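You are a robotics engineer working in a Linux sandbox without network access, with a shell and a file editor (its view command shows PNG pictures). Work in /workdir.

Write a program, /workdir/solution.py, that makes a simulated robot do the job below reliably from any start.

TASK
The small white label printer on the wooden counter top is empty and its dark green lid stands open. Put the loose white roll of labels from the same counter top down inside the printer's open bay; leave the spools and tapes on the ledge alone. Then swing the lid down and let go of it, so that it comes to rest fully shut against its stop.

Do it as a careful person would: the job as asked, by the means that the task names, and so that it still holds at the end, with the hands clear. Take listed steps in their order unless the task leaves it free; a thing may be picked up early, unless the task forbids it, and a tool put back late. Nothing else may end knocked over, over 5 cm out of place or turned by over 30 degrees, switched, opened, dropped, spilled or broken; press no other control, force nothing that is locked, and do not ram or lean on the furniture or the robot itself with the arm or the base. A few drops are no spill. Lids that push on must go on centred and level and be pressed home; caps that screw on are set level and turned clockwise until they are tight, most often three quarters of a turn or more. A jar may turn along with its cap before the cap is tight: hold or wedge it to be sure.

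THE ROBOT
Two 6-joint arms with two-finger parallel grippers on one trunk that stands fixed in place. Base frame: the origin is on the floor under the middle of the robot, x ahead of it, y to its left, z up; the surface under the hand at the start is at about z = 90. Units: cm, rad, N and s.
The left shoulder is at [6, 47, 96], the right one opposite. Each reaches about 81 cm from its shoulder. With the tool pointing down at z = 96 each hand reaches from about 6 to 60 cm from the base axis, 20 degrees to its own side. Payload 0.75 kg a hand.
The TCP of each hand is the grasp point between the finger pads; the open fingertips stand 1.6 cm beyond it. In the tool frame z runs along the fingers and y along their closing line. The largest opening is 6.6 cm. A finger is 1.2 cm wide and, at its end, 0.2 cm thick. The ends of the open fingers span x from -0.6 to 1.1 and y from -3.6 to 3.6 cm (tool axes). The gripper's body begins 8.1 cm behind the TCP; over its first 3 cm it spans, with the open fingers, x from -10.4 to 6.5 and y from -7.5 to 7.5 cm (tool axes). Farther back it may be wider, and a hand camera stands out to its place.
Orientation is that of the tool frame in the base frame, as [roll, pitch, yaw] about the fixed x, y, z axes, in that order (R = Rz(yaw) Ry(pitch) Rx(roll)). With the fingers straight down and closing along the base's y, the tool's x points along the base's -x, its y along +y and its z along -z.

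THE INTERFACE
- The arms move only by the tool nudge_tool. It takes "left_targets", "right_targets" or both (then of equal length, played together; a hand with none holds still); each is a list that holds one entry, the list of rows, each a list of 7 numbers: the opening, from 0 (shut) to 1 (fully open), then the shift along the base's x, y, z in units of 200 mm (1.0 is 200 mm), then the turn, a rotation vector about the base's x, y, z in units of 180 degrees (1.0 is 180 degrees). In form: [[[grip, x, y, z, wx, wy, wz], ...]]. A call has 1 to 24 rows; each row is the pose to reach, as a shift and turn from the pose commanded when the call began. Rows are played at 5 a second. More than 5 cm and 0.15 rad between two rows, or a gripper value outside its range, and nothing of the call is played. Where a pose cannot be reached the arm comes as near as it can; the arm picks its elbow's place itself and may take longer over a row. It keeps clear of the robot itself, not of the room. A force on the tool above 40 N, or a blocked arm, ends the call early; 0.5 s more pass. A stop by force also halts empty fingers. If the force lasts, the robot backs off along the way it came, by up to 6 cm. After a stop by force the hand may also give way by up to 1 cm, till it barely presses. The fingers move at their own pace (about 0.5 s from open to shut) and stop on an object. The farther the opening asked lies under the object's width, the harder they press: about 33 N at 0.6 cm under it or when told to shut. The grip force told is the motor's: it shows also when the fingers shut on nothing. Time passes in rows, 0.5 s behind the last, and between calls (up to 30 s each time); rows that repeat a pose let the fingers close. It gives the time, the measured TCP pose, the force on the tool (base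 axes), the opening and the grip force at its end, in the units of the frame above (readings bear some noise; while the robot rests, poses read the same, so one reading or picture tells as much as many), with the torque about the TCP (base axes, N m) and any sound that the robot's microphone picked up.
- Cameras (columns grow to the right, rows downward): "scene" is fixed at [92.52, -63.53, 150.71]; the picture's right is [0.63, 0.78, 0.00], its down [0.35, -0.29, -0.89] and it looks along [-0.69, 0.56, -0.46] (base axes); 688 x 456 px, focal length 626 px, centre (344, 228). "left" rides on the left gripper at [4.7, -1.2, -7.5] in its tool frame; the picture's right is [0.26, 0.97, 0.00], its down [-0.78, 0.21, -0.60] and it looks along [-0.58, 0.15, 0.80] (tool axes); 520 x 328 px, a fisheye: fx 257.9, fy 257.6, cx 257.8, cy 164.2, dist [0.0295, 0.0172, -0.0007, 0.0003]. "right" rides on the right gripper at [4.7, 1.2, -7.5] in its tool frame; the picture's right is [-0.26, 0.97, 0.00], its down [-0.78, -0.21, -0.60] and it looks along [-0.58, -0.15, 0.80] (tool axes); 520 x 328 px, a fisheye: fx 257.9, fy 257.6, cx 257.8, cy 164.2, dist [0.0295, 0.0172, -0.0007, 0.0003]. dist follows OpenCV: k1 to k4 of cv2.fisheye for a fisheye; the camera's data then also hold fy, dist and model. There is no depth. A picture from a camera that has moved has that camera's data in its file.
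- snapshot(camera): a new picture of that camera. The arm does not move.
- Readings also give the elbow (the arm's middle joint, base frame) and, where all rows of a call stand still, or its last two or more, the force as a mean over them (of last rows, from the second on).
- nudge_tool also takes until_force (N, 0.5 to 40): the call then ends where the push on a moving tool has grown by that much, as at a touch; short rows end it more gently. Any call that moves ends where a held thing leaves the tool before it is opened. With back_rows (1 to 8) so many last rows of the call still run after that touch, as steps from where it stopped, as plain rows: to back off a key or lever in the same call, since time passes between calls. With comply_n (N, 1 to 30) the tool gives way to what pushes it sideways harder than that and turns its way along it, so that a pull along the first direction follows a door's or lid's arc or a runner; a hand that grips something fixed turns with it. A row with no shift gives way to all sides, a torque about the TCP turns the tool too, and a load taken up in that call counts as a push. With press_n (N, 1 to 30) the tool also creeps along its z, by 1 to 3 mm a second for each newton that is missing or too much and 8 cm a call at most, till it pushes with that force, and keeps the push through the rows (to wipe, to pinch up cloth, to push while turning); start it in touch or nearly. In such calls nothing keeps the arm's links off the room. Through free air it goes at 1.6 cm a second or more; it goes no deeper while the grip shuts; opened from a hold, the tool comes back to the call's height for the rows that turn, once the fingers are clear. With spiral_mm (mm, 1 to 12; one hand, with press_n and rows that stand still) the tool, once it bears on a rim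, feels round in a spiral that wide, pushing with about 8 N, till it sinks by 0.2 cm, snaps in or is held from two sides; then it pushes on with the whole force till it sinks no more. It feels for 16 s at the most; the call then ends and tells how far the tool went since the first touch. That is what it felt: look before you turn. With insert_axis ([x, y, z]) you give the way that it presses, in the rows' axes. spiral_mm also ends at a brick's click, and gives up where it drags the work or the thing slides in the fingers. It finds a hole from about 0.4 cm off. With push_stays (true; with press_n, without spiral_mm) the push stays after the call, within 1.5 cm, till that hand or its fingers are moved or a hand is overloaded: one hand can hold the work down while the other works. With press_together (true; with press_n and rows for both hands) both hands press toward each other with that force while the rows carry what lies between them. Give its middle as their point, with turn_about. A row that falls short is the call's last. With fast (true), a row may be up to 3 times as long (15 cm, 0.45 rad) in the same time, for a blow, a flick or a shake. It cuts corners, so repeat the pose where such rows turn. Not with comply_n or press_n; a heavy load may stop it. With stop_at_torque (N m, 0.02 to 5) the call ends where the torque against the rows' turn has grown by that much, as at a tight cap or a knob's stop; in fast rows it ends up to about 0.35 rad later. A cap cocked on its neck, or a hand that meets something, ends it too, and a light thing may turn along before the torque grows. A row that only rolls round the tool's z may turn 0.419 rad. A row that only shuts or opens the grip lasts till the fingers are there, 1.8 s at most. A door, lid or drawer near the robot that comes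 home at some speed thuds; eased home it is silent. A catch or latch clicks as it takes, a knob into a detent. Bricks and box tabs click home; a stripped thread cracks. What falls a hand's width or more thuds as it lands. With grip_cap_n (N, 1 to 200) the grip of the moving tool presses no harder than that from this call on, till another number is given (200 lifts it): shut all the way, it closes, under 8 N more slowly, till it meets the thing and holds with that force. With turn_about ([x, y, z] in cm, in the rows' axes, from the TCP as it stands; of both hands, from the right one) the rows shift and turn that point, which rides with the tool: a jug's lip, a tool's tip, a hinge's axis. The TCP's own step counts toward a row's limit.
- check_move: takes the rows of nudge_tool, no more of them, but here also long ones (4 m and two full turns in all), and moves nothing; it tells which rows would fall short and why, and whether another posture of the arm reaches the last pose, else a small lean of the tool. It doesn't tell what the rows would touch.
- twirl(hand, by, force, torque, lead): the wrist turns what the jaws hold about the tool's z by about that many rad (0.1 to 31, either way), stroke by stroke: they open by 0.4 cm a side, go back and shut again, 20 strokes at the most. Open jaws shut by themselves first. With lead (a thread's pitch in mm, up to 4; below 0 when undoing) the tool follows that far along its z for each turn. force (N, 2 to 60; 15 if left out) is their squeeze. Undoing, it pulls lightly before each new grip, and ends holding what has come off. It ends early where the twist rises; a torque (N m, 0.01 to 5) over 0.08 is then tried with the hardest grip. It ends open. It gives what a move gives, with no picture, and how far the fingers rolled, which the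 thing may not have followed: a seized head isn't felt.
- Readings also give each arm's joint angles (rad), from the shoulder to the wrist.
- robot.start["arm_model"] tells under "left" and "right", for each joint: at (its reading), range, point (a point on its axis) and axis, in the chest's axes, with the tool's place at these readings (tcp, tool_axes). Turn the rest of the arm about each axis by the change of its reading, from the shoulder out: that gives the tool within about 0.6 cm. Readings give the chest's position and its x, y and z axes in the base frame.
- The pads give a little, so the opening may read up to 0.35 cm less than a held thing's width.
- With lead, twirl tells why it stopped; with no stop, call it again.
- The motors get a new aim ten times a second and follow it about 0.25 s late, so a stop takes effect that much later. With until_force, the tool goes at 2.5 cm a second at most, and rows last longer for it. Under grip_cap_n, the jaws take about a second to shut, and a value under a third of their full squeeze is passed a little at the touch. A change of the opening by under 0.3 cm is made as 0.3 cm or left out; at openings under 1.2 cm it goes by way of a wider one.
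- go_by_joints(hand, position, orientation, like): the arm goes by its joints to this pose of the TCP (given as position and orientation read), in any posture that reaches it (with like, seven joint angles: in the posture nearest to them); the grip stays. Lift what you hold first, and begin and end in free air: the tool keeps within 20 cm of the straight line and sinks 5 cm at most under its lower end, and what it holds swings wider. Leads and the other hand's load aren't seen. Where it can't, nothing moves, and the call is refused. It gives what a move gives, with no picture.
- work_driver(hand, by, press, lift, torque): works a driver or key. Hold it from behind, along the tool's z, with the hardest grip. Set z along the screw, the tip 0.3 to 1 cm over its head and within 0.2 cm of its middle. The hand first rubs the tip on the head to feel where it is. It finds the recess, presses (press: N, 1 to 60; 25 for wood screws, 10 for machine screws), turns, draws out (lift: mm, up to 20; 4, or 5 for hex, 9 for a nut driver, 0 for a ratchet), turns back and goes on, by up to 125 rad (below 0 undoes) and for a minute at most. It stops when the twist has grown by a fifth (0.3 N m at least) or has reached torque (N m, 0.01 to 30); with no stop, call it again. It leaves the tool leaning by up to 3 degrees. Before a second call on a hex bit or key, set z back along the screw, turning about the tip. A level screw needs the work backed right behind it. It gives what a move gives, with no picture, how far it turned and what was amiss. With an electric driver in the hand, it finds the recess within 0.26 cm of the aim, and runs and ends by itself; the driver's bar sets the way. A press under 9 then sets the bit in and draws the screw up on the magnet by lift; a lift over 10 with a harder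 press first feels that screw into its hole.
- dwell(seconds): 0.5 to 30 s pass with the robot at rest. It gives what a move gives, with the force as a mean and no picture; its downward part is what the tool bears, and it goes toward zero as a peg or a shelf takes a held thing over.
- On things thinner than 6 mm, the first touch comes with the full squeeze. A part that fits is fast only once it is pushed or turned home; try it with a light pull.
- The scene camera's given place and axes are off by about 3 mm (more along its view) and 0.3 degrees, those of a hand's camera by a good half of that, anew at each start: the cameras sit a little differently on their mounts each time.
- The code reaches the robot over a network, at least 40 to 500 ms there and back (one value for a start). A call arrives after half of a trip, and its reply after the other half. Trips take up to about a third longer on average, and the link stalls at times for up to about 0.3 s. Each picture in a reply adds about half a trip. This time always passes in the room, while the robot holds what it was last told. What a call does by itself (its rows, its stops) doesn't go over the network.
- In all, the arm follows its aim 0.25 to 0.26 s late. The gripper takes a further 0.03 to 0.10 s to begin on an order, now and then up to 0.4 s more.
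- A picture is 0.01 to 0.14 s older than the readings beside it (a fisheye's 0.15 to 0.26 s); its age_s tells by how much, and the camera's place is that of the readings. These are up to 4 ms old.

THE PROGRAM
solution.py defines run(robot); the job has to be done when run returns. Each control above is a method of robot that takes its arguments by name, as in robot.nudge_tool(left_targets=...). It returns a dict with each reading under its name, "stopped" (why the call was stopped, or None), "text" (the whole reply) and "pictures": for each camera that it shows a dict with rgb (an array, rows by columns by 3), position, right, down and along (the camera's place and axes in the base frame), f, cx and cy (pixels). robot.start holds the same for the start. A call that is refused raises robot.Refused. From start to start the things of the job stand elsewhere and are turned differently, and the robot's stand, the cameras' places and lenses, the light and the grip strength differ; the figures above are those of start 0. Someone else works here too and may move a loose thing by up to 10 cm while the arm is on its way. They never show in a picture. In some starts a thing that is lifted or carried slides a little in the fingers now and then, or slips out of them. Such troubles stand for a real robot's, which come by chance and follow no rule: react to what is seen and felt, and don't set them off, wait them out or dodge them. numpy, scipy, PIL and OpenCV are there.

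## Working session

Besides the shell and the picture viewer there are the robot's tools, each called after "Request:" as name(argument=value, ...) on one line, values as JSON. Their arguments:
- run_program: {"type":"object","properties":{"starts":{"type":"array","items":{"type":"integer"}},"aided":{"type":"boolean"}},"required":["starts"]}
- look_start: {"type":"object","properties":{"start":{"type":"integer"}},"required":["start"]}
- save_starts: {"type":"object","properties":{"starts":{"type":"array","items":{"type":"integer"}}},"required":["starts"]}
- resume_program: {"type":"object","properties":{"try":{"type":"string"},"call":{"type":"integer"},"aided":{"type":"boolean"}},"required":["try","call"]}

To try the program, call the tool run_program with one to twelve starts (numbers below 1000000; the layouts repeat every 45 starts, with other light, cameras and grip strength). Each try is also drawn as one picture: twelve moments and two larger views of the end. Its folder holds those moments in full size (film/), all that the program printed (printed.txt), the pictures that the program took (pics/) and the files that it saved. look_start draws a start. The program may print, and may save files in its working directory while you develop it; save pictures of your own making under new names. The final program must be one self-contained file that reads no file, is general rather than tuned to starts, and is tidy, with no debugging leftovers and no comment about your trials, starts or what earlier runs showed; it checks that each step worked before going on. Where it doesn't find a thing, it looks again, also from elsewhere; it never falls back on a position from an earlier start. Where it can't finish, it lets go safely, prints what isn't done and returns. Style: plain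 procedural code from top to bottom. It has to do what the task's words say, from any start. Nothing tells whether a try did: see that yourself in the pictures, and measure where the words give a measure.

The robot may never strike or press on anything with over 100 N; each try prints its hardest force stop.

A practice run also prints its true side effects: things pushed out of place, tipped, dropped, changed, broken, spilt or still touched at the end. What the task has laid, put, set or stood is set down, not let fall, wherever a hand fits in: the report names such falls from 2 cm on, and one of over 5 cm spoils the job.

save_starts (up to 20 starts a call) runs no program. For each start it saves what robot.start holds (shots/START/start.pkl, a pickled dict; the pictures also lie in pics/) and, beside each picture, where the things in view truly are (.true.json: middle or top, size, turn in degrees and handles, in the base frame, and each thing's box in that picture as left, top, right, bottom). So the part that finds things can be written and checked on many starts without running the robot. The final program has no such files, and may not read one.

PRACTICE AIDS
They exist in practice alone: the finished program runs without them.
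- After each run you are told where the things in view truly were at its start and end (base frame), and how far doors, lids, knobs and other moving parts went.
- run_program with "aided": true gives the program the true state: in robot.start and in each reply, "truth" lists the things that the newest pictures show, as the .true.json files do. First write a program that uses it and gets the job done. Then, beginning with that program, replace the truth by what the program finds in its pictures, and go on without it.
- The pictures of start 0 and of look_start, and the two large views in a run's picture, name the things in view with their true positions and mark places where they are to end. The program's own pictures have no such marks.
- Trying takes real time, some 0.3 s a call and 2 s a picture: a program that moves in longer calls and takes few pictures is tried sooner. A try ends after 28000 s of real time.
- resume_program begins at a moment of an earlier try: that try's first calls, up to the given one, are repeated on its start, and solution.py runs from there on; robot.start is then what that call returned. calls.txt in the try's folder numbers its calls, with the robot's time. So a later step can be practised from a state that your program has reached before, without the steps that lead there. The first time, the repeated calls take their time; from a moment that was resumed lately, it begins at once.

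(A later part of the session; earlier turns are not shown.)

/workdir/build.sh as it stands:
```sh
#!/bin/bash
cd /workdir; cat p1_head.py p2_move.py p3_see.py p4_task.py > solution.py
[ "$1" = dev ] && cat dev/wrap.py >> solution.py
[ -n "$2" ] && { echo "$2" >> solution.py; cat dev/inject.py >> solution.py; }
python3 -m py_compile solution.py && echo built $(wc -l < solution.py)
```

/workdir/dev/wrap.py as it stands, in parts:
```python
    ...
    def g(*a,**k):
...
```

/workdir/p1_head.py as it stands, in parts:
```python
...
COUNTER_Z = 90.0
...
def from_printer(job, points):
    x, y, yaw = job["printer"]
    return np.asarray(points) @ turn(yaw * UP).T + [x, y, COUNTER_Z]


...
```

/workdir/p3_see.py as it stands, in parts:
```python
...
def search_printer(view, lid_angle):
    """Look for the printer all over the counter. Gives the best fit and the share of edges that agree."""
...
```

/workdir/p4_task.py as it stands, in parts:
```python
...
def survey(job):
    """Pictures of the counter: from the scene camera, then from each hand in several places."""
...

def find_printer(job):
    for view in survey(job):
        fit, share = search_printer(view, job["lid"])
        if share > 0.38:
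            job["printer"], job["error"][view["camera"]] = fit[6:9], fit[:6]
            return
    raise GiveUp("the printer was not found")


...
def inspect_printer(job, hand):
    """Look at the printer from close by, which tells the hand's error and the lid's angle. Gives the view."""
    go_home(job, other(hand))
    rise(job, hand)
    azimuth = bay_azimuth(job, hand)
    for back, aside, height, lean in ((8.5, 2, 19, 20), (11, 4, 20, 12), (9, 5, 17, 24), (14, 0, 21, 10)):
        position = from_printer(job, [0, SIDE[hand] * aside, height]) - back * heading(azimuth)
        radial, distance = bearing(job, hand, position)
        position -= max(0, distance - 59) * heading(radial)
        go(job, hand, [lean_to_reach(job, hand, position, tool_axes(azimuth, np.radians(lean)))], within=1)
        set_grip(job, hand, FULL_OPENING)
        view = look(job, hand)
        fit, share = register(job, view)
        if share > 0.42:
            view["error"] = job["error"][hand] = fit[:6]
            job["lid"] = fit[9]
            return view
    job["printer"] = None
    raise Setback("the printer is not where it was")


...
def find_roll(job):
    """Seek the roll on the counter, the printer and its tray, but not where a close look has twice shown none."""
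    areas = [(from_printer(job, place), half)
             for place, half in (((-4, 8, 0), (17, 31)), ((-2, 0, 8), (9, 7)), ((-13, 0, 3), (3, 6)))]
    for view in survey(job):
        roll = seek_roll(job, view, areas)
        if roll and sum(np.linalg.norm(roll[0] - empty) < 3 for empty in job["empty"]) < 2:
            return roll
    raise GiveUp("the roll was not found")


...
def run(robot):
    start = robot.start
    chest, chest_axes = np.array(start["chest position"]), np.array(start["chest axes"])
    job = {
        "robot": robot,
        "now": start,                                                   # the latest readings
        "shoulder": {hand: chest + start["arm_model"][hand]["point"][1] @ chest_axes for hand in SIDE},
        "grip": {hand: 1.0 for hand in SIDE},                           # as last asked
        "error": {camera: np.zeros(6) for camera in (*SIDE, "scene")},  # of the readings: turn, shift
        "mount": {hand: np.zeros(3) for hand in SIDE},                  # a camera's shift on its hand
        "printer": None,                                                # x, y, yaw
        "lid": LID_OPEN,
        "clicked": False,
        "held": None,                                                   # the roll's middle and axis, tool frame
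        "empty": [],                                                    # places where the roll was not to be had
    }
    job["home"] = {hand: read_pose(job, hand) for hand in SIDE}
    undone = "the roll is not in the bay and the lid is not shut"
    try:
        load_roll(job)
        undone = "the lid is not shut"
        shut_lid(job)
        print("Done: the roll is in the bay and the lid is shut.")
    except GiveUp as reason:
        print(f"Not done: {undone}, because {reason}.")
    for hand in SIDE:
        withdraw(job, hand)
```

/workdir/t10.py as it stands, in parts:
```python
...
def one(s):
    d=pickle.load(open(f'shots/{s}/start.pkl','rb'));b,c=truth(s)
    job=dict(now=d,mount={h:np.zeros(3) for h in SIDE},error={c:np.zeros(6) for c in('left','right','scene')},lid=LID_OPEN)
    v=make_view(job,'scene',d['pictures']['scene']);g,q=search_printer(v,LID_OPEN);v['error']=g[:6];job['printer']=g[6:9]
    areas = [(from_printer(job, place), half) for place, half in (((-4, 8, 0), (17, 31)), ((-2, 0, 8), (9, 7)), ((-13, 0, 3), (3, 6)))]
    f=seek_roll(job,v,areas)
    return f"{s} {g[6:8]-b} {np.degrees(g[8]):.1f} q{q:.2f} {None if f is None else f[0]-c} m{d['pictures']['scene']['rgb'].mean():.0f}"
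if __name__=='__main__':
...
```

```bash
cd /workdir && for d in runs/024_start*; do echo == $d; sed '/> pick/q' $d/dbg.txt | sed -E 's/ +/ /g; s/ lid 97.9//' | cut -c1-120 | grep -E "search|seek|register|look"; grep -E " held " $d/dbg.txt | sed -E 's/ +/ /g; s/held .*centre//' | cut -c1-90; done
```

```text
== runs/024_start108
 0.0 look 0 scene T roll [43.3, 24.4, 92.7] 0 155.0 [59.4, -3.0, 99.3]
 0.0 search [53.05 -2.91] [ 0.6 99.74] 0.64
 0.0 look 1 scene T roll [43.3, 24.4, 92.7] 0 155.0 [59.4, -3.0, 99.3]
 0.0 seek_roll None
 9.6 look 2 left T roll [43.3, 24.4, 92.7] 0 155.0 [59.4, -3.0, 99.3]
 9.6 seek_roll ([43.03 23.77 92.74], [0.03 0.01 1. ])
 15.8 look 3 left T roll [43.3, 24.4, 92.7] 0 155.0 [59.4, -3.0, 99.3]
 15.8 register [ 0.1 -0.56 1.09] [-0.31 0.2 -0.02] lid 98.7 share 0.76
 38.5  [-9.77 27.2 2.92] tilt 3 true-est [-0.23 -0.1 -0.12] w 2.64
 45.0  [-9.71 27.07 5.04] tilt 2 true-est [-0.29 -0.07 -0.14] w 2.62
 51.4  [-13.27 10.94 4.97] tilt 0 true-est [-0.03 -0.14 -0.07] w 2.62
 106.0  [-13.3 11.45 2.61] tilt 2 true-est [-0.2 -0.05 0.19] w 2.71
 112.7  [-12.58 12.23 4.87] tilt 19 true-est [-0.22 -0.03 0.13] w 2.5
 122.1  [-0.21 -0.13 16.04] tilt 31 true-est [-0.09 0.03 0.26] w 2.5
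 133.8  [-0.02 0.11 7.85] tilt 23 true-est [-0.08 -0.01 0.15] w 2.5
== runs/024_start140
 0.0 look 0 scene T roll [39.5, 27.5, 92.7] 0 31.0 [59.4, 2.0, 99.3]
 0.0 search [53.17 1.65] [ 1.2 100.08] 0.2
 5.6 look 1 left T roll [39.5, 27.5, 92.7] 0 31.0 [59.4, 2.0, 99.3]
 5.6 search [52.45 0.58] [-3.57 98.04] 0.62
 5.6 look 2 scene T roll [39.5, 27.5, 92.7] 0 31.0 [59.4, 2.0, 99.3]
 5.6 seek_roll ([38.88 26.88 92.76], [0.03 0.01 1. ])
 11.9 look 3 left T roll [39.5, 27.5, 92.7] 0 31.0 [59.4, 2.0, 99.3]
 11.9 register [-0.51 -2.31 -1.45] [-0.87 -1.32 0.17] lid 98.3 share 0.68
 48.2  [-10.12 23.61 2.97] tilt 2 true-est [ 1.12 0.29 -0.17] w 2.6
 53.8  [-9.94 23.61 4.97] tilt 3 true-est [ 1.14 0.29 -0.17] w 2.58
 63.6  [-0.57 0.4 15.21] tilt 28 true-est [-0.53 -0.5 -0.01] w 2.57
 74.5  [ 0.08 -0.06 7.87] tilt 22 true-est [-0.48 -0.54 -0.07] w 2.57
== runs/024_start146
 0.0 look 0 scene T roll [31.7, 26.9, 92.7] 0 -53.0 [54.4, 7.0, 99.3]
 0.0 search [47.85 6.78] [ 0.52 99.45] 0.55
 0.0 look 1 scene T roll [31.7, 26.9, 92.7] 0 -53.0 [54.4, 7.0, 99.3]
 0.0 seek_roll None
 9.0 look 2 left T roll [31.7, 26.9, 92.7] 0 -53.0 [54.4, 7.0, 99.3]
 9.0 seek_roll ([31.21 25.97 92.71], [0.01 0.03 1. ])
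 14.0 look 3 left T roll [31.7, 26.9, 92.7] 0 -53.0 [54.4, 7.0, 99.3]
 14.0 register [ 2.63 -2.44 -2.34] [-0.48 -0.27 -0.03] lid 97.8 share 0.66
 31.7  [-16.68 19.68 2.91] tilt 2 true-est [-0.02 -0.08 -0.11] w 2.48
 36.0  [-16.64 19.62 4.88] tilt 2 true-est [ 0.04 -0.12 -0.08] w 2.45
 45.9  [ 0.03 -0.19 15.38] tilt 12 true-est [ 0.07 -0.11 -0.08] w 2.45
 52.8  [-0.39 0.11 6.71] tilt 1 true-est [ 0.09 -0.11 -0.11] w 2.45
== runs/024_start150
 0.0 look 0 scene T roll [50.4, 6.4, 92.7] 0 109.0 [59.4, -13.0, 99.3]
 0.0 search [ 55.6 -10.96] [ 0.49 98.7 ] 0.33
 6.2 look 1 left T roll [50.4, 6.4, 92.7] 0 109.0 [59.4, -13.0, 99.3]
 6.2 search [65.33 5.61] [-18.06 98. ] 0.17
 12.2 look 2 left T roll [50.4, 6.4, 92.7] 0 109.0 [59.4, -13.0, 99.3]
 12.2 search [ 54.02 -13.09] [ 1.35 97.34] 0.47
 12.2 look 3 scene T roll [50.4, 6.4, 92.7] 0 109.0 [59.4, -13.0, 99.3]
 12.2 seek_roll ([51.73 7.24 92.76], [0.02 0.01 1. ])
 19.7 look 4 left T roll [50.4, 6.4, 92.7] 0 109.0 [59.4, -13.0, 99.3]
 19.7 register [-1.75 1.36 1.29] [0.26 0.07 0.11] lid 98.8 share 0.7
 51.4  [-2.86 19.03 2.78] tilt 2 true-est [-0.04 -0.03 0.02] w 2.47
 57.2  [-2.88 18.99 4.37] tilt 2 true-est [-0.02 -0.09 0.13] w 2.47
 63.1  [-13.09 10.89 4.91] tilt 0 true-est [ 0.09 -0.29 0.19] w 2.47
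 111.1  [-12.92 11.19 2.81] tilt 1 true-est [-0.28 -0.29 -0.01] w 2.57
 116.2  [-12.89 11.29 4.98] tilt 1 true-est [-0.21 -0.29 -0.08] w 2.57
 125.8  [-0.03 -0.12 15.48] tilt 11 true-est [0.03 0.02 0.02] w 2.57
 135.5  [-0.43 -0.27 6.67] tilt 0 true-est [-0.07 0.07 0.03] w 2.57
== runs/024_start94
 0.0 look 0 scene T roll [39.8, 25.7, 92.7] 0 48.0 [54.4, 7.0, 99.3]
 0.0 search [49.06 6.85] [ 0.06 98.94] 0.66
 0.0 look 1 scene T roll [39.8, 25.7, 92.7] 0 48.0 [54.4, 7.0, 99.3]
 0.0 seek_roll None
 8.7 look 2 left T roll [39.8, 25.7, 92.7] 0 48.0 [54.4, 7.0, 99.3]
 8.7 seek_roll ([40.75 27.62 92.67], [-0.02 -0.07 1. ])
 14.1 look 3 left T roll [39.8, 25.7, 92.7] 0 48.0 [54.4, 7.0, 99.3]
 14.1 register [-3.61 1.55 -0.2 ] [ 0.25 -0.03 0.12] share 0.78
 61.0  [-1.76 13.99 2.8 ] tilt 3 true-est [0.16 0.01 0.1 ] w 2.49
 67.0  [-1.65 13.81 4.56] tilt 3 true-est [ 0.25 -0.01 0.04] w 2.48
 76.5  [-0.25 -0.12 14.87] tilt 13 true-est [0.25 0.12 0.13] w 2.48
 83.6  [-0.14 0.11 7.27] tilt 4 true-est [0.24 0.09 0.13] w 2.48
```

Request:
save_starts(starts=[225,226,227,228,229,230,231,232,233,234,235,236,237,238,239,240,241,242,243,244])

```text
shots/225: start.pkl, pics/000_scene.true.json, pics/000_right.true.json, pics/000_left.true.json
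shots/226: start.pkl, pics/000_scene.true.json, pics/000_right.true.json, pics/000_left.true.json
shots/227: start.pkl, pics/000_scene.true.json, pics/000_right.true.json, pics/000_left.true.json
shots/228: start.pkl, pics/000_scene.true.json, pics/000_right.true.json, pics/000_left.true.json
shots/229: start.pkl, pics/000_scene.true.json, pics/000_right.true.json, pics/000_left.true.json
shots/230: start.pkl, pics/000_scene.true.json, pics/000_right.true.json, pics/000_left.true.json
shots/231: start.pkl, pics/000_scene.true.json, pics/000_right.true.json, pics/000_left.true.json
shots/232: start.pkl, pics/000_scene.true.json, pics/000_right.true.json, pics/000_left.true.json
shots/233: start.pkl, pics/000_scene.true.json, pics/000_right.true.json, pics/000_left.true.json
shots/234: start.pkl, pics/000_scene.true.json, pics/000_right.true.json, pics/000_left.true.json
shots/235: start.pkl, pics/000_scene.true.json, pics/000_right.true.json, pics/000_left.true.json
shots/236: start.pkl, pics/000_scene.true.json, pics/000_right.true.json, pics/000_left.true.json
shots/237: start.pkl, pics/000_scene.true.json, pics/000_right.true.json, pics/000_left.true.json
shots/238: start.pkl, pics/000_scene.true.json, pics/000_right.true.json, pics/000_left.true.json
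shots/239: start.pkl, pics/000_scene.true.json, pics/000_right.true.json, pics/000_left.true.json
shots/240: start.pkl, pics/000_scene.true.json, pics/000_right.true.json, pics/000_left.true.json
shots/241: start.pkl, pics/000_scene.true.json, pics/000_right.true.json, pics/000_left.true.json
shots/242: start.pkl, pics/000_scene.true.json, pics/000_right.true.json, pics/000_left.true.json
shots/243: start.pkl, pics/000_scene.true.json, pics/000_right.true.json, pics/000_left.true.json
shots/244: start.pkl, pics/000_scene.true.json, pics/000_right.true.json, pics/000_left.true.json
```

Request:
save_starts(starts=[245,246,247,248,249,250,251,252,253,254,255,256,257,258,259,270,271,272,273,274])

```text
shots/245: start.pkl, pics/000_scene.true.json, pics/000_right.true.json, pics/000_left.true.json
shots/246: start.pkl, pics/000_scene.true.json, pics/000_right.true.json, pics/000_left.true.json
shots/247: start.pkl, pics/000_scene.true.json, pics/000_right.true.json, pics/000_left.true.json
shots/248: start.pkl, pics/000_scene.true.json, pics/000_right.true.json, pics/000_left.true.json
shots/249: start.pkl, pics/000_scene.true.json, pics/000_right.true.json, pics/000_left.true.json
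shots/250: start.pkl, pics/000_scene.true.json, pics/000_right.true.json, pics/000_left.true.json
shots/251: start.pkl, pics/000_scene.true.json, pics/000_right.true.json, pics/000_left.true.json
shots/252: start.pkl, pics/000_scene.true.json, pics/000_right.true.json, pics/000_left.true.json
shots/253: start.pkl, pics/000_scene.true.json, pics/000_right.true.json, pics/000_left.true.json
shots/254: start.pkl, pics/000_scene.true.json, pics/000_right.true.json, pics/000_left.true.json
shots/255: start.pkl, pics/000_scene.true.json, pics/000_right.true.json, pics/000_left.true.json
shots/256: start.pkl, pics/000_scene.true.json, pics/000_right.true.json, pics/000_left.true.json
shots/257: start.pkl, pics/000_scene.true.json, pics/000_right.true.json, pics/000_left.true.json
shots/258: start.pkl, pics/000_scene.true.json, pics/000_right.true.json, pics/000_left.true.json
shots/259: start.pkl, pics/000_scene.true.json, pics/000_right.true.json, pics/000_left.true.json
shots/270: start.pkl, pics/000_scene.true.json, pics/000_right.true.json, pics/000_left.true.json
shots/271: start.pkl, pics/000_scene.true.json, pics/000_right.true.json, pics/000_left.true.json
shots/272: start.pkl, pics/000_scene.true.json, pics/000_right.true.json, pics/000_left.true.json
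shots/273: start.pkl, pics/000_scene.true.json, pics/000_right.true.json, pics/000_left.true.json
shots/274: start.pkl, pics/000_scene.true.json, pics/000_right.true.json, pics/000_left.true.json
```

Request:
save_starts(starts=[275,276,277,278,279,280,281,282,283,284,285,286,287,288,289,290,291,292,293,294])

```text
shots/275: start.pkl, pics/000_scene.true.json, pics/000_right.true.json, pics/000_left.true.json
shots/276: start.pkl, pics/000_scene.true.json, pics/000_right.true.json, pics/000_left.true.json
shots/277: start.pkl, pics/000_scene.true.json, pics/000_right.true.json, pics/000_left.true.json
shots/278: start.pkl, pics/000_scene.true.json, pics/000_right.true.json, pics/000_left.true.json
shots/279: start.pkl, pics/000_scene.true.json, pics/000_right.true.json, pics/000_left.true.json
shots/280: start.pkl, pics/000_scene.true.json, pics/000_right.true.json, pics/000_left.true.json
shots/281: start.pkl, pics/000_scene.true.json, pics/000_right.true.json, pics/000_left.true.json
shots/282: start.pkl, pics/000_scene.true.json, pics/000_right.true.json, pics/000_left.true.json
shots/283: start.pkl, pics/000_scene.true.json, pics/000_right.true.json, pics/000_left.true.json
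shots/284: start.pkl, pics/000_scene.true.json, pics/000_right.true.json, pics/000_left.true.json
shots/285: start.pkl, pics/000_scene.true.json, pics/000_right.true.json, pics/000_left.true.json
shots/286: start.pkl, pics/000_scene.true.json, pics/000_right.true.json, pics/000_left.true.json
shots/287: start.pkl, pics/000_scene.true.json, pics/000_right.true.json, pics/000_left.true.json
shots/288: start.pkl, pics/000_scene.true.json, pics/000_right.true.json, pics/000_left.true.json
shots/289: start.pkl, pics/000_scene.true.json, pics/000_right.true.json, pics/000_left.true.json
shots/290: start.pkl, pics/000_scene.true.json, pics/000_right.true.json, pics/000_left.true.json
shots/291: start.pkl, pics/000_scene.true.json, pics/000_right.true.json, pics/000_left.true.json
shots/292: start.pkl, pics/000_scene.true.json, pics/000_right.true.json, pics/000_left.true.json
shots/293: start.pkl, pics/000_scene.true.json, pics/000_right.true.json, pics/000_left.true.json
shots/294: start.pkl, pics/000_scene.true.json, pics/000_right.true.json, pics/000_left.true.json
```

Request:
save_starts(starts=[295,296,297,298,299,300,301,302,303,304,315,316,317,318,319,320,321,322,323,324])

```text
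shots/295: start.pkl, pics/000_scene.true.json, pics/000_right.true.json, pics/000_left.true.json
shots/296: start.pkl, pics/000_scene.true.json, pics/000_right.true.json, pics/000_left.true.json
shots/297: start.pkl, pics/000_scene.true.json, pics/000_right.true.json, pics/000_left.true.json
shots/298: start.pkl, pics/000_scene.true.json, pics/000_right.true.json, pics/000_left.true.json
shots/299: start.pkl, pics/000_scene.true.json, pics/000_right.true.json, pics/000_left.true.json
shots/300: start.pkl, pics/000_scene.true.json, pics/000_right.true.json, pics/000_left.true.json
shots/301: start.pkl, pics/000_scene.true.json, pics/000_right.true.json, pics/000_left.true.json
shots/302: start.pkl, pics/000_scene.true.json, pics/000_right.true.json, pics/000_left.true.json
shots/303: start.pkl, pics/000_scene.true.json, pics/000_right.true.json, pics/000_left.true.json
shots/304: start.pkl, pics/000_scene.true.json, pics/000_right.true.json, pics/000_left.true.json
shots/315: start.pkl, pics/000_scene.true.json, pics/000_right.true.json, pics/000_left.true.json
shots/316: start.pkl, pics/000_scene.true.json, pics/000_right.true.json, pics/000_left.true.json
shots/317: start.pkl, pics/000_scene.true.json, pics/000_right.true.json, pics/000_left.true.json
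shots/318: start.pkl, pics/000_scene.true.json, pics/000_right.true.json, pics/000_left.true.json
shots/319: start.pkl, pics/000_scene.true.json, pics/000_right.true.json, pics/000_left.true.json
shots/320: start.pkl, pics/000_scene.true.json, pics/000_right.true.json, pics/000_left.true.json
shots/321: start.pkl, pics/000_scene.true.json, pics/000_right.true.json, pics/000_left.true.json
shots/322: start.pkl, pics/000_scene.true.json, pics/000_right.true.json, pics/000_left.true.json
shots/323: start.pkl, pics/000_scene.true.json, pics/000_right.true.json, pics/000_left.true.json
shots/324: start.pkl, pics/000_scene.true.json, pics/000_right.true.json, pics/000_left.true.json
```

```bash
cd /workdir && ./build.sh && python3 - <<'E'
s=open('t10.py').read()
s=s[:s.index('    return f"{s}')]+'''    return s,g[6:8]-b,np.degrees(g[8]),q,None if f is None else f[0]-c
if __name__=='__main__':
    R=Pool(4).map(one,[s for s in sorted(map(int,os.listdir('shots'))) if s>=int(sys.argv[1])])
    print(len(R),'yaw range',np.percentile([r[2] for r in R if r[3]>.38],[0,5,50,95,100]))
    for s,e,y,q,f in R:
        if q<.5 or np.linalg.norm(e)>1.8 or abs(y-.5)>1.2 or f is None or np.linalg.norm(f)>1.8: print(s,e,round(y,1),round(q,2),f)
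'''
open('t10.py','w').write(s)
E
python3 t10.py 225
```

```text
built 1117
80 yaw range [-0.2  0.   0.6  1.1  1.9]
226 [ 0.9 -0.9] 0.1 0.78 None
256 [ 1.  -0.3] -0.0 0.7 None
257 [ 0.2 -0.4] 0.1 0.77 None
258 [ 0.1 -0.2] 0.0 0.69 None
285 [0.4 1.1] 1.9 0.53 [0.2 0.7 0. ]
303 [ 0.9 -0.3] -0.2 0.72 None
315 [ 0.7 -0.5] -0.0 0.68 None
323 [-0.9 -1.1] 0.3 0.38 [-1.  -0.7  0. ]
```

```bash
cd /workdir && python3 - <<'E'
def sub(f,pairs):
    s=open(f).read()
    for a,b in pairs:
        assert s.count(a)==1,(f,a,s.count(a))
        s=s.replace(a,b)
    open(f,'w').write(s)
sub('p4_task.py',[
('''def find_printer(job):
    for view in survey(job):
        fit, share = search_printer(view, job["lid"])
        if share > 0.38:
            job["printer"], job["error"][view["camera"]] = fit[6:9], fit[:6]
''','''def disproved(job, point):
    """Whether two close looks have failed to bear out what was seen at this point."""
    return sum(np.linalg.norm(point - empty) < 3 for empty in job["empty"]) > 1


def find_printer(job):
    """The scene camera's axes are truer than a hand's, so its yaw is kept where a hand bears out its fit."""
    fits = []
    for view in survey(job):
        fit, share = search_printer(view, job["lid"])
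        fits.append(fit)
        if share > 0.38 and not disproved(job, np.r_[fit[6:8], COUNTER_Z]):
            if np.all(np.abs(fit - fits[0])[6:9] < [4, 4, 0.13]):
                fit[8] = fits[0][8]
            job["printer"], job["error"][view["camera"]] = fit[6:9], fit[:6]
'''),
('''    job["printer"] = None
    raise Setback''','''    job["empty"].append(from_printer(job, [0, 0, 0]))
    job["printer"] = None
    raise Setback'''),
('''    """Seek the roll on the counter, the printer and its tray, but not where a close look has twice shown none."""
''','''    """Seek the roll on the counter, on the printer and on its tray."""
'''),
('''        if roll and sum(np.linalg.norm(roll[0] - empty) < 3 for empty in job["empty"]) < 2:
''','''        if roll and not disproved(job, roll[0]):
'''),
("# places where the roll was not to be had","# places where a close look failed"),
])
E
./build.sh dev
```

```text
built 1211
```

Request:
run_program(starts=[140,323,285,257], aided=true)

```text
start 140: the program ran to its end; ended at 161 s after 118 calls; force stops 0; side effects: none; picture: runs/029_start140/film.png
truly, at the start (base frame, cm): label roll middle [39.5, 27.5, 92.7], turned 31.0 degrees; label printer lid middle [60.0, 2.0, 105.4], turned to 97.9 degrees (shut 0.0, open 100.0); expired card middle [41.0, -44.0, 90.0], turned -78.0 degrees; impulse sealer power switch middle [50.5, -57.0, 92.5], slid to -0.0 (shut 0.0, open 1.4); sealer arm middle [66.3, -59.0, 105.3], turned to -0.0 degrees (shut 0.0, open 24.0); scale on button middle [60.0, 32.8, 93.1], slid to -0.0 (shut 0.0, open 0.2); card sleeve middle [47.8, -74.0, 90.1], turned -87.0 degrees
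truly, at the end (base frame, cm): label printer lid middle [53.3, 2.0, 99.0], turned to -0.0 degrees (shut 0.0, open 100.0); expired card middle [41.0, -44.0, 90.0], turned -78.0 degrees; impulse sealer power switch middle [50.5, -57.0, 92.5], slid to -0.0 (shut 0.0, open 1.4); sealer arm middle [66.3, -59.0, 105.3], turned to -0.0 degrees (shut 0.0, open 24.0); scale on button middle [60.0, 32.8, 93.1], slid to -0.0 (shut 0.0, open 0.2); card sleeve middle [47.8, -74.0, 90.1], turned -87.0 degrees
truly, parts that move: label printer lid turns from 0 (shut) to 100 (open) degrees: 97.9 at the start, -0 to 97.9 on the way, -0 at the end; impulse sealer power switch slides from 0 (shut) to 14 (open) mm: -0 at the start, -0 to -0 on the way, -0 at the end; sealer arm turns from 0 (shut) to 24 (open) degrees: -0 at the start, -0 to -0 on the way, -0 at the end; scale on button slides from 0 (shut) to 2 (open) mm: -0 at the start, -0 to -0 on the way, -0 at the end; scale tare button slides from 0 (shut) to 2 (open) mm: -0 at the start, -0 to -0 on the way, -0 at the end; label button slides from 0 (shut) to 2 (open) mm: -0 at the start, -0 to -0 on the way, -0 at the end; top card drawer slides from 0 (shut) to 390 (open) mm: 0 at the start, 0 to 0 on the way, 0 at the end; scale pan slides from 0 (shut) to 13 (open) mm: 0.1 at the start, 0.1 to 0.1 on the way, 0.1 at the end
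Trying again: the roll is not where it was
Done: the roll is in the bay and the lid is shut.

start 323: the program ran to its end; ended at 178 s after 138 calls; force stops 0; side effects: none; picture: runs/029_start323/film.png
truly, at the start (base frame, cm): label roll middle [48.6, 13.5, 92.7], turned 22.0 degrees; label printer lid middle [60.0, -13.0, 105.4], turned to 97.9 degrees (shut 0.0, open 100.0); expired card middle [41.0, -59.0, 90.0], turned -78.0 degrees; length of twine middle [36.8, -23.9, 90.2]; label button middle [44.8, -17.1, 98.1], slid to -0.0 (shut 0.0, open 0.2); label printer middle [48.3, -13.0, 94.4], turned -90.0 degrees
truly, at the end (base frame, cm): label roll middle [52.4, -12.8, 94.1], turned -19.0 degrees; label printer lid middle [53.2, -13.0, 99.0], turned to -0.0 degrees (shut 0.0, open 100.0); expired card middle [41.0, -59.0, 90.0], turned -78.0 degrees; length of twine middle [36.8, -23.9, 90.2]
truly, parts that move: label printer lid turns from 0 (shut) to 100 (open) degrees: 97.9 at the start, -0 to 99.4 on the way, -0 at the end; label button slides from 0 (shut) to 2 (open) mm: -0 at the start, -0 to -0 on the way, -0 at the end; scale on button slides from 0 (shut) to 2 (open) mm: -0 at the start, -0 to -0 on the way, -0 at the end; scale tare button slides from 0 (shut) to 2 (open) mm: -0 at the start, -0 to -0 on the way, -0 at the end; top card drawer slides from 0 (shut) to 390 (open) mm: 0 at the start, 0 to 0 on the way, 0 at the end; scale pan slides from 0 (shut) to 13 (open) mm: 0.1 at the start, 0.1 to 0.1 on the way, 0.1 at the end; impulse sealer power switch slides from 0 (shut) to 14 (open) mm: -0 at the start, -0 to -0 on the way, -0 at the end; second card drawer slides from 0 (shut) to 390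 (open) mm: 0 at the start, 0 to 0 on the way, 0 at the end
Done: the roll is in the bay and the lid is shut.

start 285: the program ran to its end; ended at 159 s after 119 calls; force stops 0; side effects: none; picture: runs/029_start285/film.png
truly, at the start (base frame, cm): label roll middle [50.4, 6.4, 92.7], turned 109.0 degrees; label printer lid middle [60.0, -13.0, 105.4], turned to 97.9 degrees (shut 0.0, open 100.0); expired card middle [41.0, -59.0, 90.0], turned -78.0 degrees; length of twine middle [36.8, -23.9, 90.2]; label button middle [44.8, -17.1, 98.1], slid to -0.0 (shut 0.0, open 0.2); label printer middle [48.3, -13.0, 94.4], turned -90.0 degrees
truly, at the end (base frame, cm): label roll middle [52.9, -13.2, 94.1], turned 86.0 degrees; label printer lid middle [53.2, -13.0, 99.0], turned to -0.0 degrees (shut 0.0, open 100.0); expired card middle [41.0, -59.0, 90.0], turned -78.0 degrees; length of twine middle [36.8, -23.9, 90.2]; label button middle [44.8, -17.1, 98.1], slid to -0.0 (shut 0.0, open 0.2)
truly, parts that move: label printer lid turns from 0 (shut) to 100 (open) degrees: 97.9 at the start, -0 to 97.9 on the way, -0 at the end; label button slides from 0 (shut) to 2 (open) mm: -0 at the start, -0 to -0 on the way, -0 at the end; scale tare button slides from 0 (shut) to 2 (open) mm: -0 at the start, -0 to -0 on the way, -0 at the end; scale on button slides from 0 (shut) to 2 (open) mm: -0 at the start, -0 to -0 on the way, -0 at the end; top card drawer slides from 0 (shut) to 390 (open) mm: 0 at the start, 0 to 0 on the way, 0 at the end; scale pan slides from 0 (shut) to 13 (open) mm: 0.1 at the start, 0.1 to 0.1 on the way, 0.1 at the end; impulse sealer power switch slides from 0 (shut) to 14 (open) mm: -0 at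 the start, -0 to -0 on the way, -0 at the end; second card drawer slides from 0 (shut) to 390 (open) mm: 0 at the start, 0 to 0 on the way, 0 at the end
Trying again: the roll is not where it was
Done: the roll is in the bay and the lid is shut.

start 257: the program ran to its end; ended at 179 s after 133 calls; force stops 0; side effects: none; picture: runs/029_start257/film.png
truly, at the start (base frame, cm): label roll middle [48.2, 4.0, 92.7], turned 119.0 degrees; label roll bay top [53.2, -13.0, 91.3], turned -90.0 degrees; label printer lid middle [60.0, -13.0, 105.4], turned to 97.9 degrees (shut 0.0, open 100.0); label button middle [44.8, -17.1, 98.1], slid to -0.0 (shut 0.0, open 0.2); length of twine middle [36.8, -23.9, 90.2]; label printer middle [48.3, -13.0, 94.4], turned -90.0 degrees
truly, at the end (base frame, cm): label roll middle [52.9, -12.9, 94.1], turned 77.0 degrees; label printer lid middle [53.2, -13.0, 99.0], turned to -0.0 degrees (shut 0.0, open 100.0); label button middle [44.8, -17.1, 98.1], slid to -0.0 (shut 0.0, open 0.2); length of twine middle [36.8, -23.9, 90.2]; label printer middle [48.3, -13.1, 94.4], turned -89.0 degrees
truly, parts that move: label printer lid turns from 0 (shut) to 100 (open) degrees: 97.9 at the start, -0 to 97.9 on the way, -0 at the end; label button slides from 0 (shut) to 2 (open) mm: -0 at the start, -0 to -0 on the way, -0 at the end; scale on button slides from 0 (shut) to 2 (open) mm: -0 at the start, -0 to -0 on the way, -0 at the end; scale tare button slides from 0 (shut) to 2 (open) mm: -0 at the start, -0 to -0 on the way, -0 at the end; top card drawer slides from 0 (shut) to 390 (open) mm: 0 at the start, 0 to 0 on the way, 0 at the end; scale pan slides from 0 (shut) to 13 (open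) mm: 0.1 at the start, 0.1 to 0.1 on the way, 0.1 at the end; second card drawer slides from 0 (shut) to 390 (open) mm: 0 at the start, 0 to 0 on the way, 0 at the end; third card drawer slides from 0 (shut) to 390 (open) mm: 0 at the start, 0 to 0 on the way, 0 at the end
Done: the roll is in the bay and the lid is shut.
```

```bash
cd /workdir && for d in runs/029_start*; do echo == $d; grep -E "search" $d/dbg.txt | sed -E 's/ +/ /g' | tr '\n' '|'; grep -E " held " $d/dbg.txt | tail -2| sed -E 's/ +/ /g; s/held .*centre//' | cut -c1-90; done; python3 - <<'E'
# pressing forces and lowest heights while pressing the lid, over the recent natural runs
import pickle,glob,numpy as np,re
out=[]
for d in sorted(glob.glob('/workdir/runs/0[12][0-9]_*/dbg.txt'))[-40:]:
    L=open(d).read().split('> press_lid')
    if len(L)<2: continue
    seg=L[-1].split('> inspect_printer')[0]
    z=[float(re.findall(r'\[ *\S+ +\S+ +([\d.]+) *\]',l)[0]) for l in seg.split('\n') if ' gl ' in l and re.findall(r'\[ *\S+ +\S+ +([\d.]+) *\]',l)]
    F=[float(x) for x in re.findall(r' F (\d+)',seg)]
    out.append(f"{d.split('/')[-2][4:]}:{len(L)-1},{min(z):.1f},{'click' in seg},{max(F[-4:]):.0f}")
print(' '.join(out).replace('start','').replace('True','c').replace('False','-'))
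E
```

```text
== runs/029_start140
 0.0 search [53.17 1.65] [ 1.2 100.08] 0.2| 5.5 search [52.61 0.7 ] [-3. 98.13] 0.61| 75.3  [-0.16 -0.02 15.43] tilt 31 true-est [-0.04 0.02 0.07] w 2.57
 86.3  [-0.1 -0.07 8.17] tilt 23 true-est [-0. -0.03 0.03] w 2.57
== runs/029_start257
 0.0 search [ 53.38 -13.42] [ 0.09 99.21] 0.78| 102.3  [ 0.17 0.01 14.74] tilt 11 true-est [-0.07 0.19 -0.14] w 2.53
 110.0  [-0.5 -0.23 6.49] tilt 0 true-est [-0. 0.13 -0.09] w 2.53
== runs/029_start285
 0.0 search [ 53.65 -11.94] [ 1.86 99.21] 0.56| 68.2  [ 0.01 -0.29 14.97] tilt 6 true-est [-0.01 0.09 -0.07] w 2.48
 79.0  [-0.12 -0.21 6.93] tilt 0 true-est [-0.08 0.11 -0.03] w 2.45
== runs/029_start323
 0.0 search [ 52.5 -13.87] [ 0.23 98.49] 0.38| 5.3 search [69.63 13.47] [-8.84 98. ] 0.14| 10.2 search [ 53.81 -12.6 ] [ 0.2 98.28] 0.64| 102.4  [ 0.13 -0.16 15.29] tilt 12 true-est [-0.03 -0.04 -0.09] w 2.6
 110.2  [ 0.1 -0.2 6.74] tilt 7 true-est [ 0. -0. -0.14] w 2.53
31:1,11.4,c,15 26:1,11.6,c,30 28:1,11.2,c,21 29:1,11.5,c,22 32:1,11.9,c,16 33:1,11.3,c,21 45:1,11.3,c,24 47:1,11.3,c,19 48:1,11.2,c,24 49:1,11.1,c,15 53:1,11.4,c,16 58:1,11.2,c,29 62:1,11.2,c,18 74:1,11.2,c,20 16:1,11.3,c,25 19:1,11.6,c,29 20:1,11.3,c,25 21:1,11.3,c,31 19:1,11.7,c,29 21:1,11.3,c,25 19:1,11.6,c,29 20:1,11.3,c,32 19:1,11.8,c,27 20:1,11.3,c,15 19:1,11.7,c,29 20:1,11.4,c,33 13:1,11.2,c,27 22:1,11.2,c,23 3:1,11.2,c,23 34:1,11.3,c,27 108:1,11.2,c,19 140:1,11.3,c,34 146:1,11.4,c,21 150:1,11.3,c,21 94:1,11.0,c,24 140:1,11.4,c,24 257:1,11.6,c,15 285:1,11.4,c,13 323:1,11.4,c,15
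```

```bash
cd /workdir && ./build.sh && awk 'length>120 {print FNR": "length}' solution.py; grep -nE "open\(|pickle|truth|_log|INJECT|import " solution.py; md5sum solution.py
```

```text
built 1128
13:import cv2
14:import numpy as np
15:from scipy.ndimage import gaussian_filter1d, map_coordinates
16:from scipy.optimize import least_squares
17:from scipy.spatial import ConvexHull
18:from scipy.spatial.transform import Rotation
1b1e8a41e8241a9edafa13ef663376f3  solution.py
```

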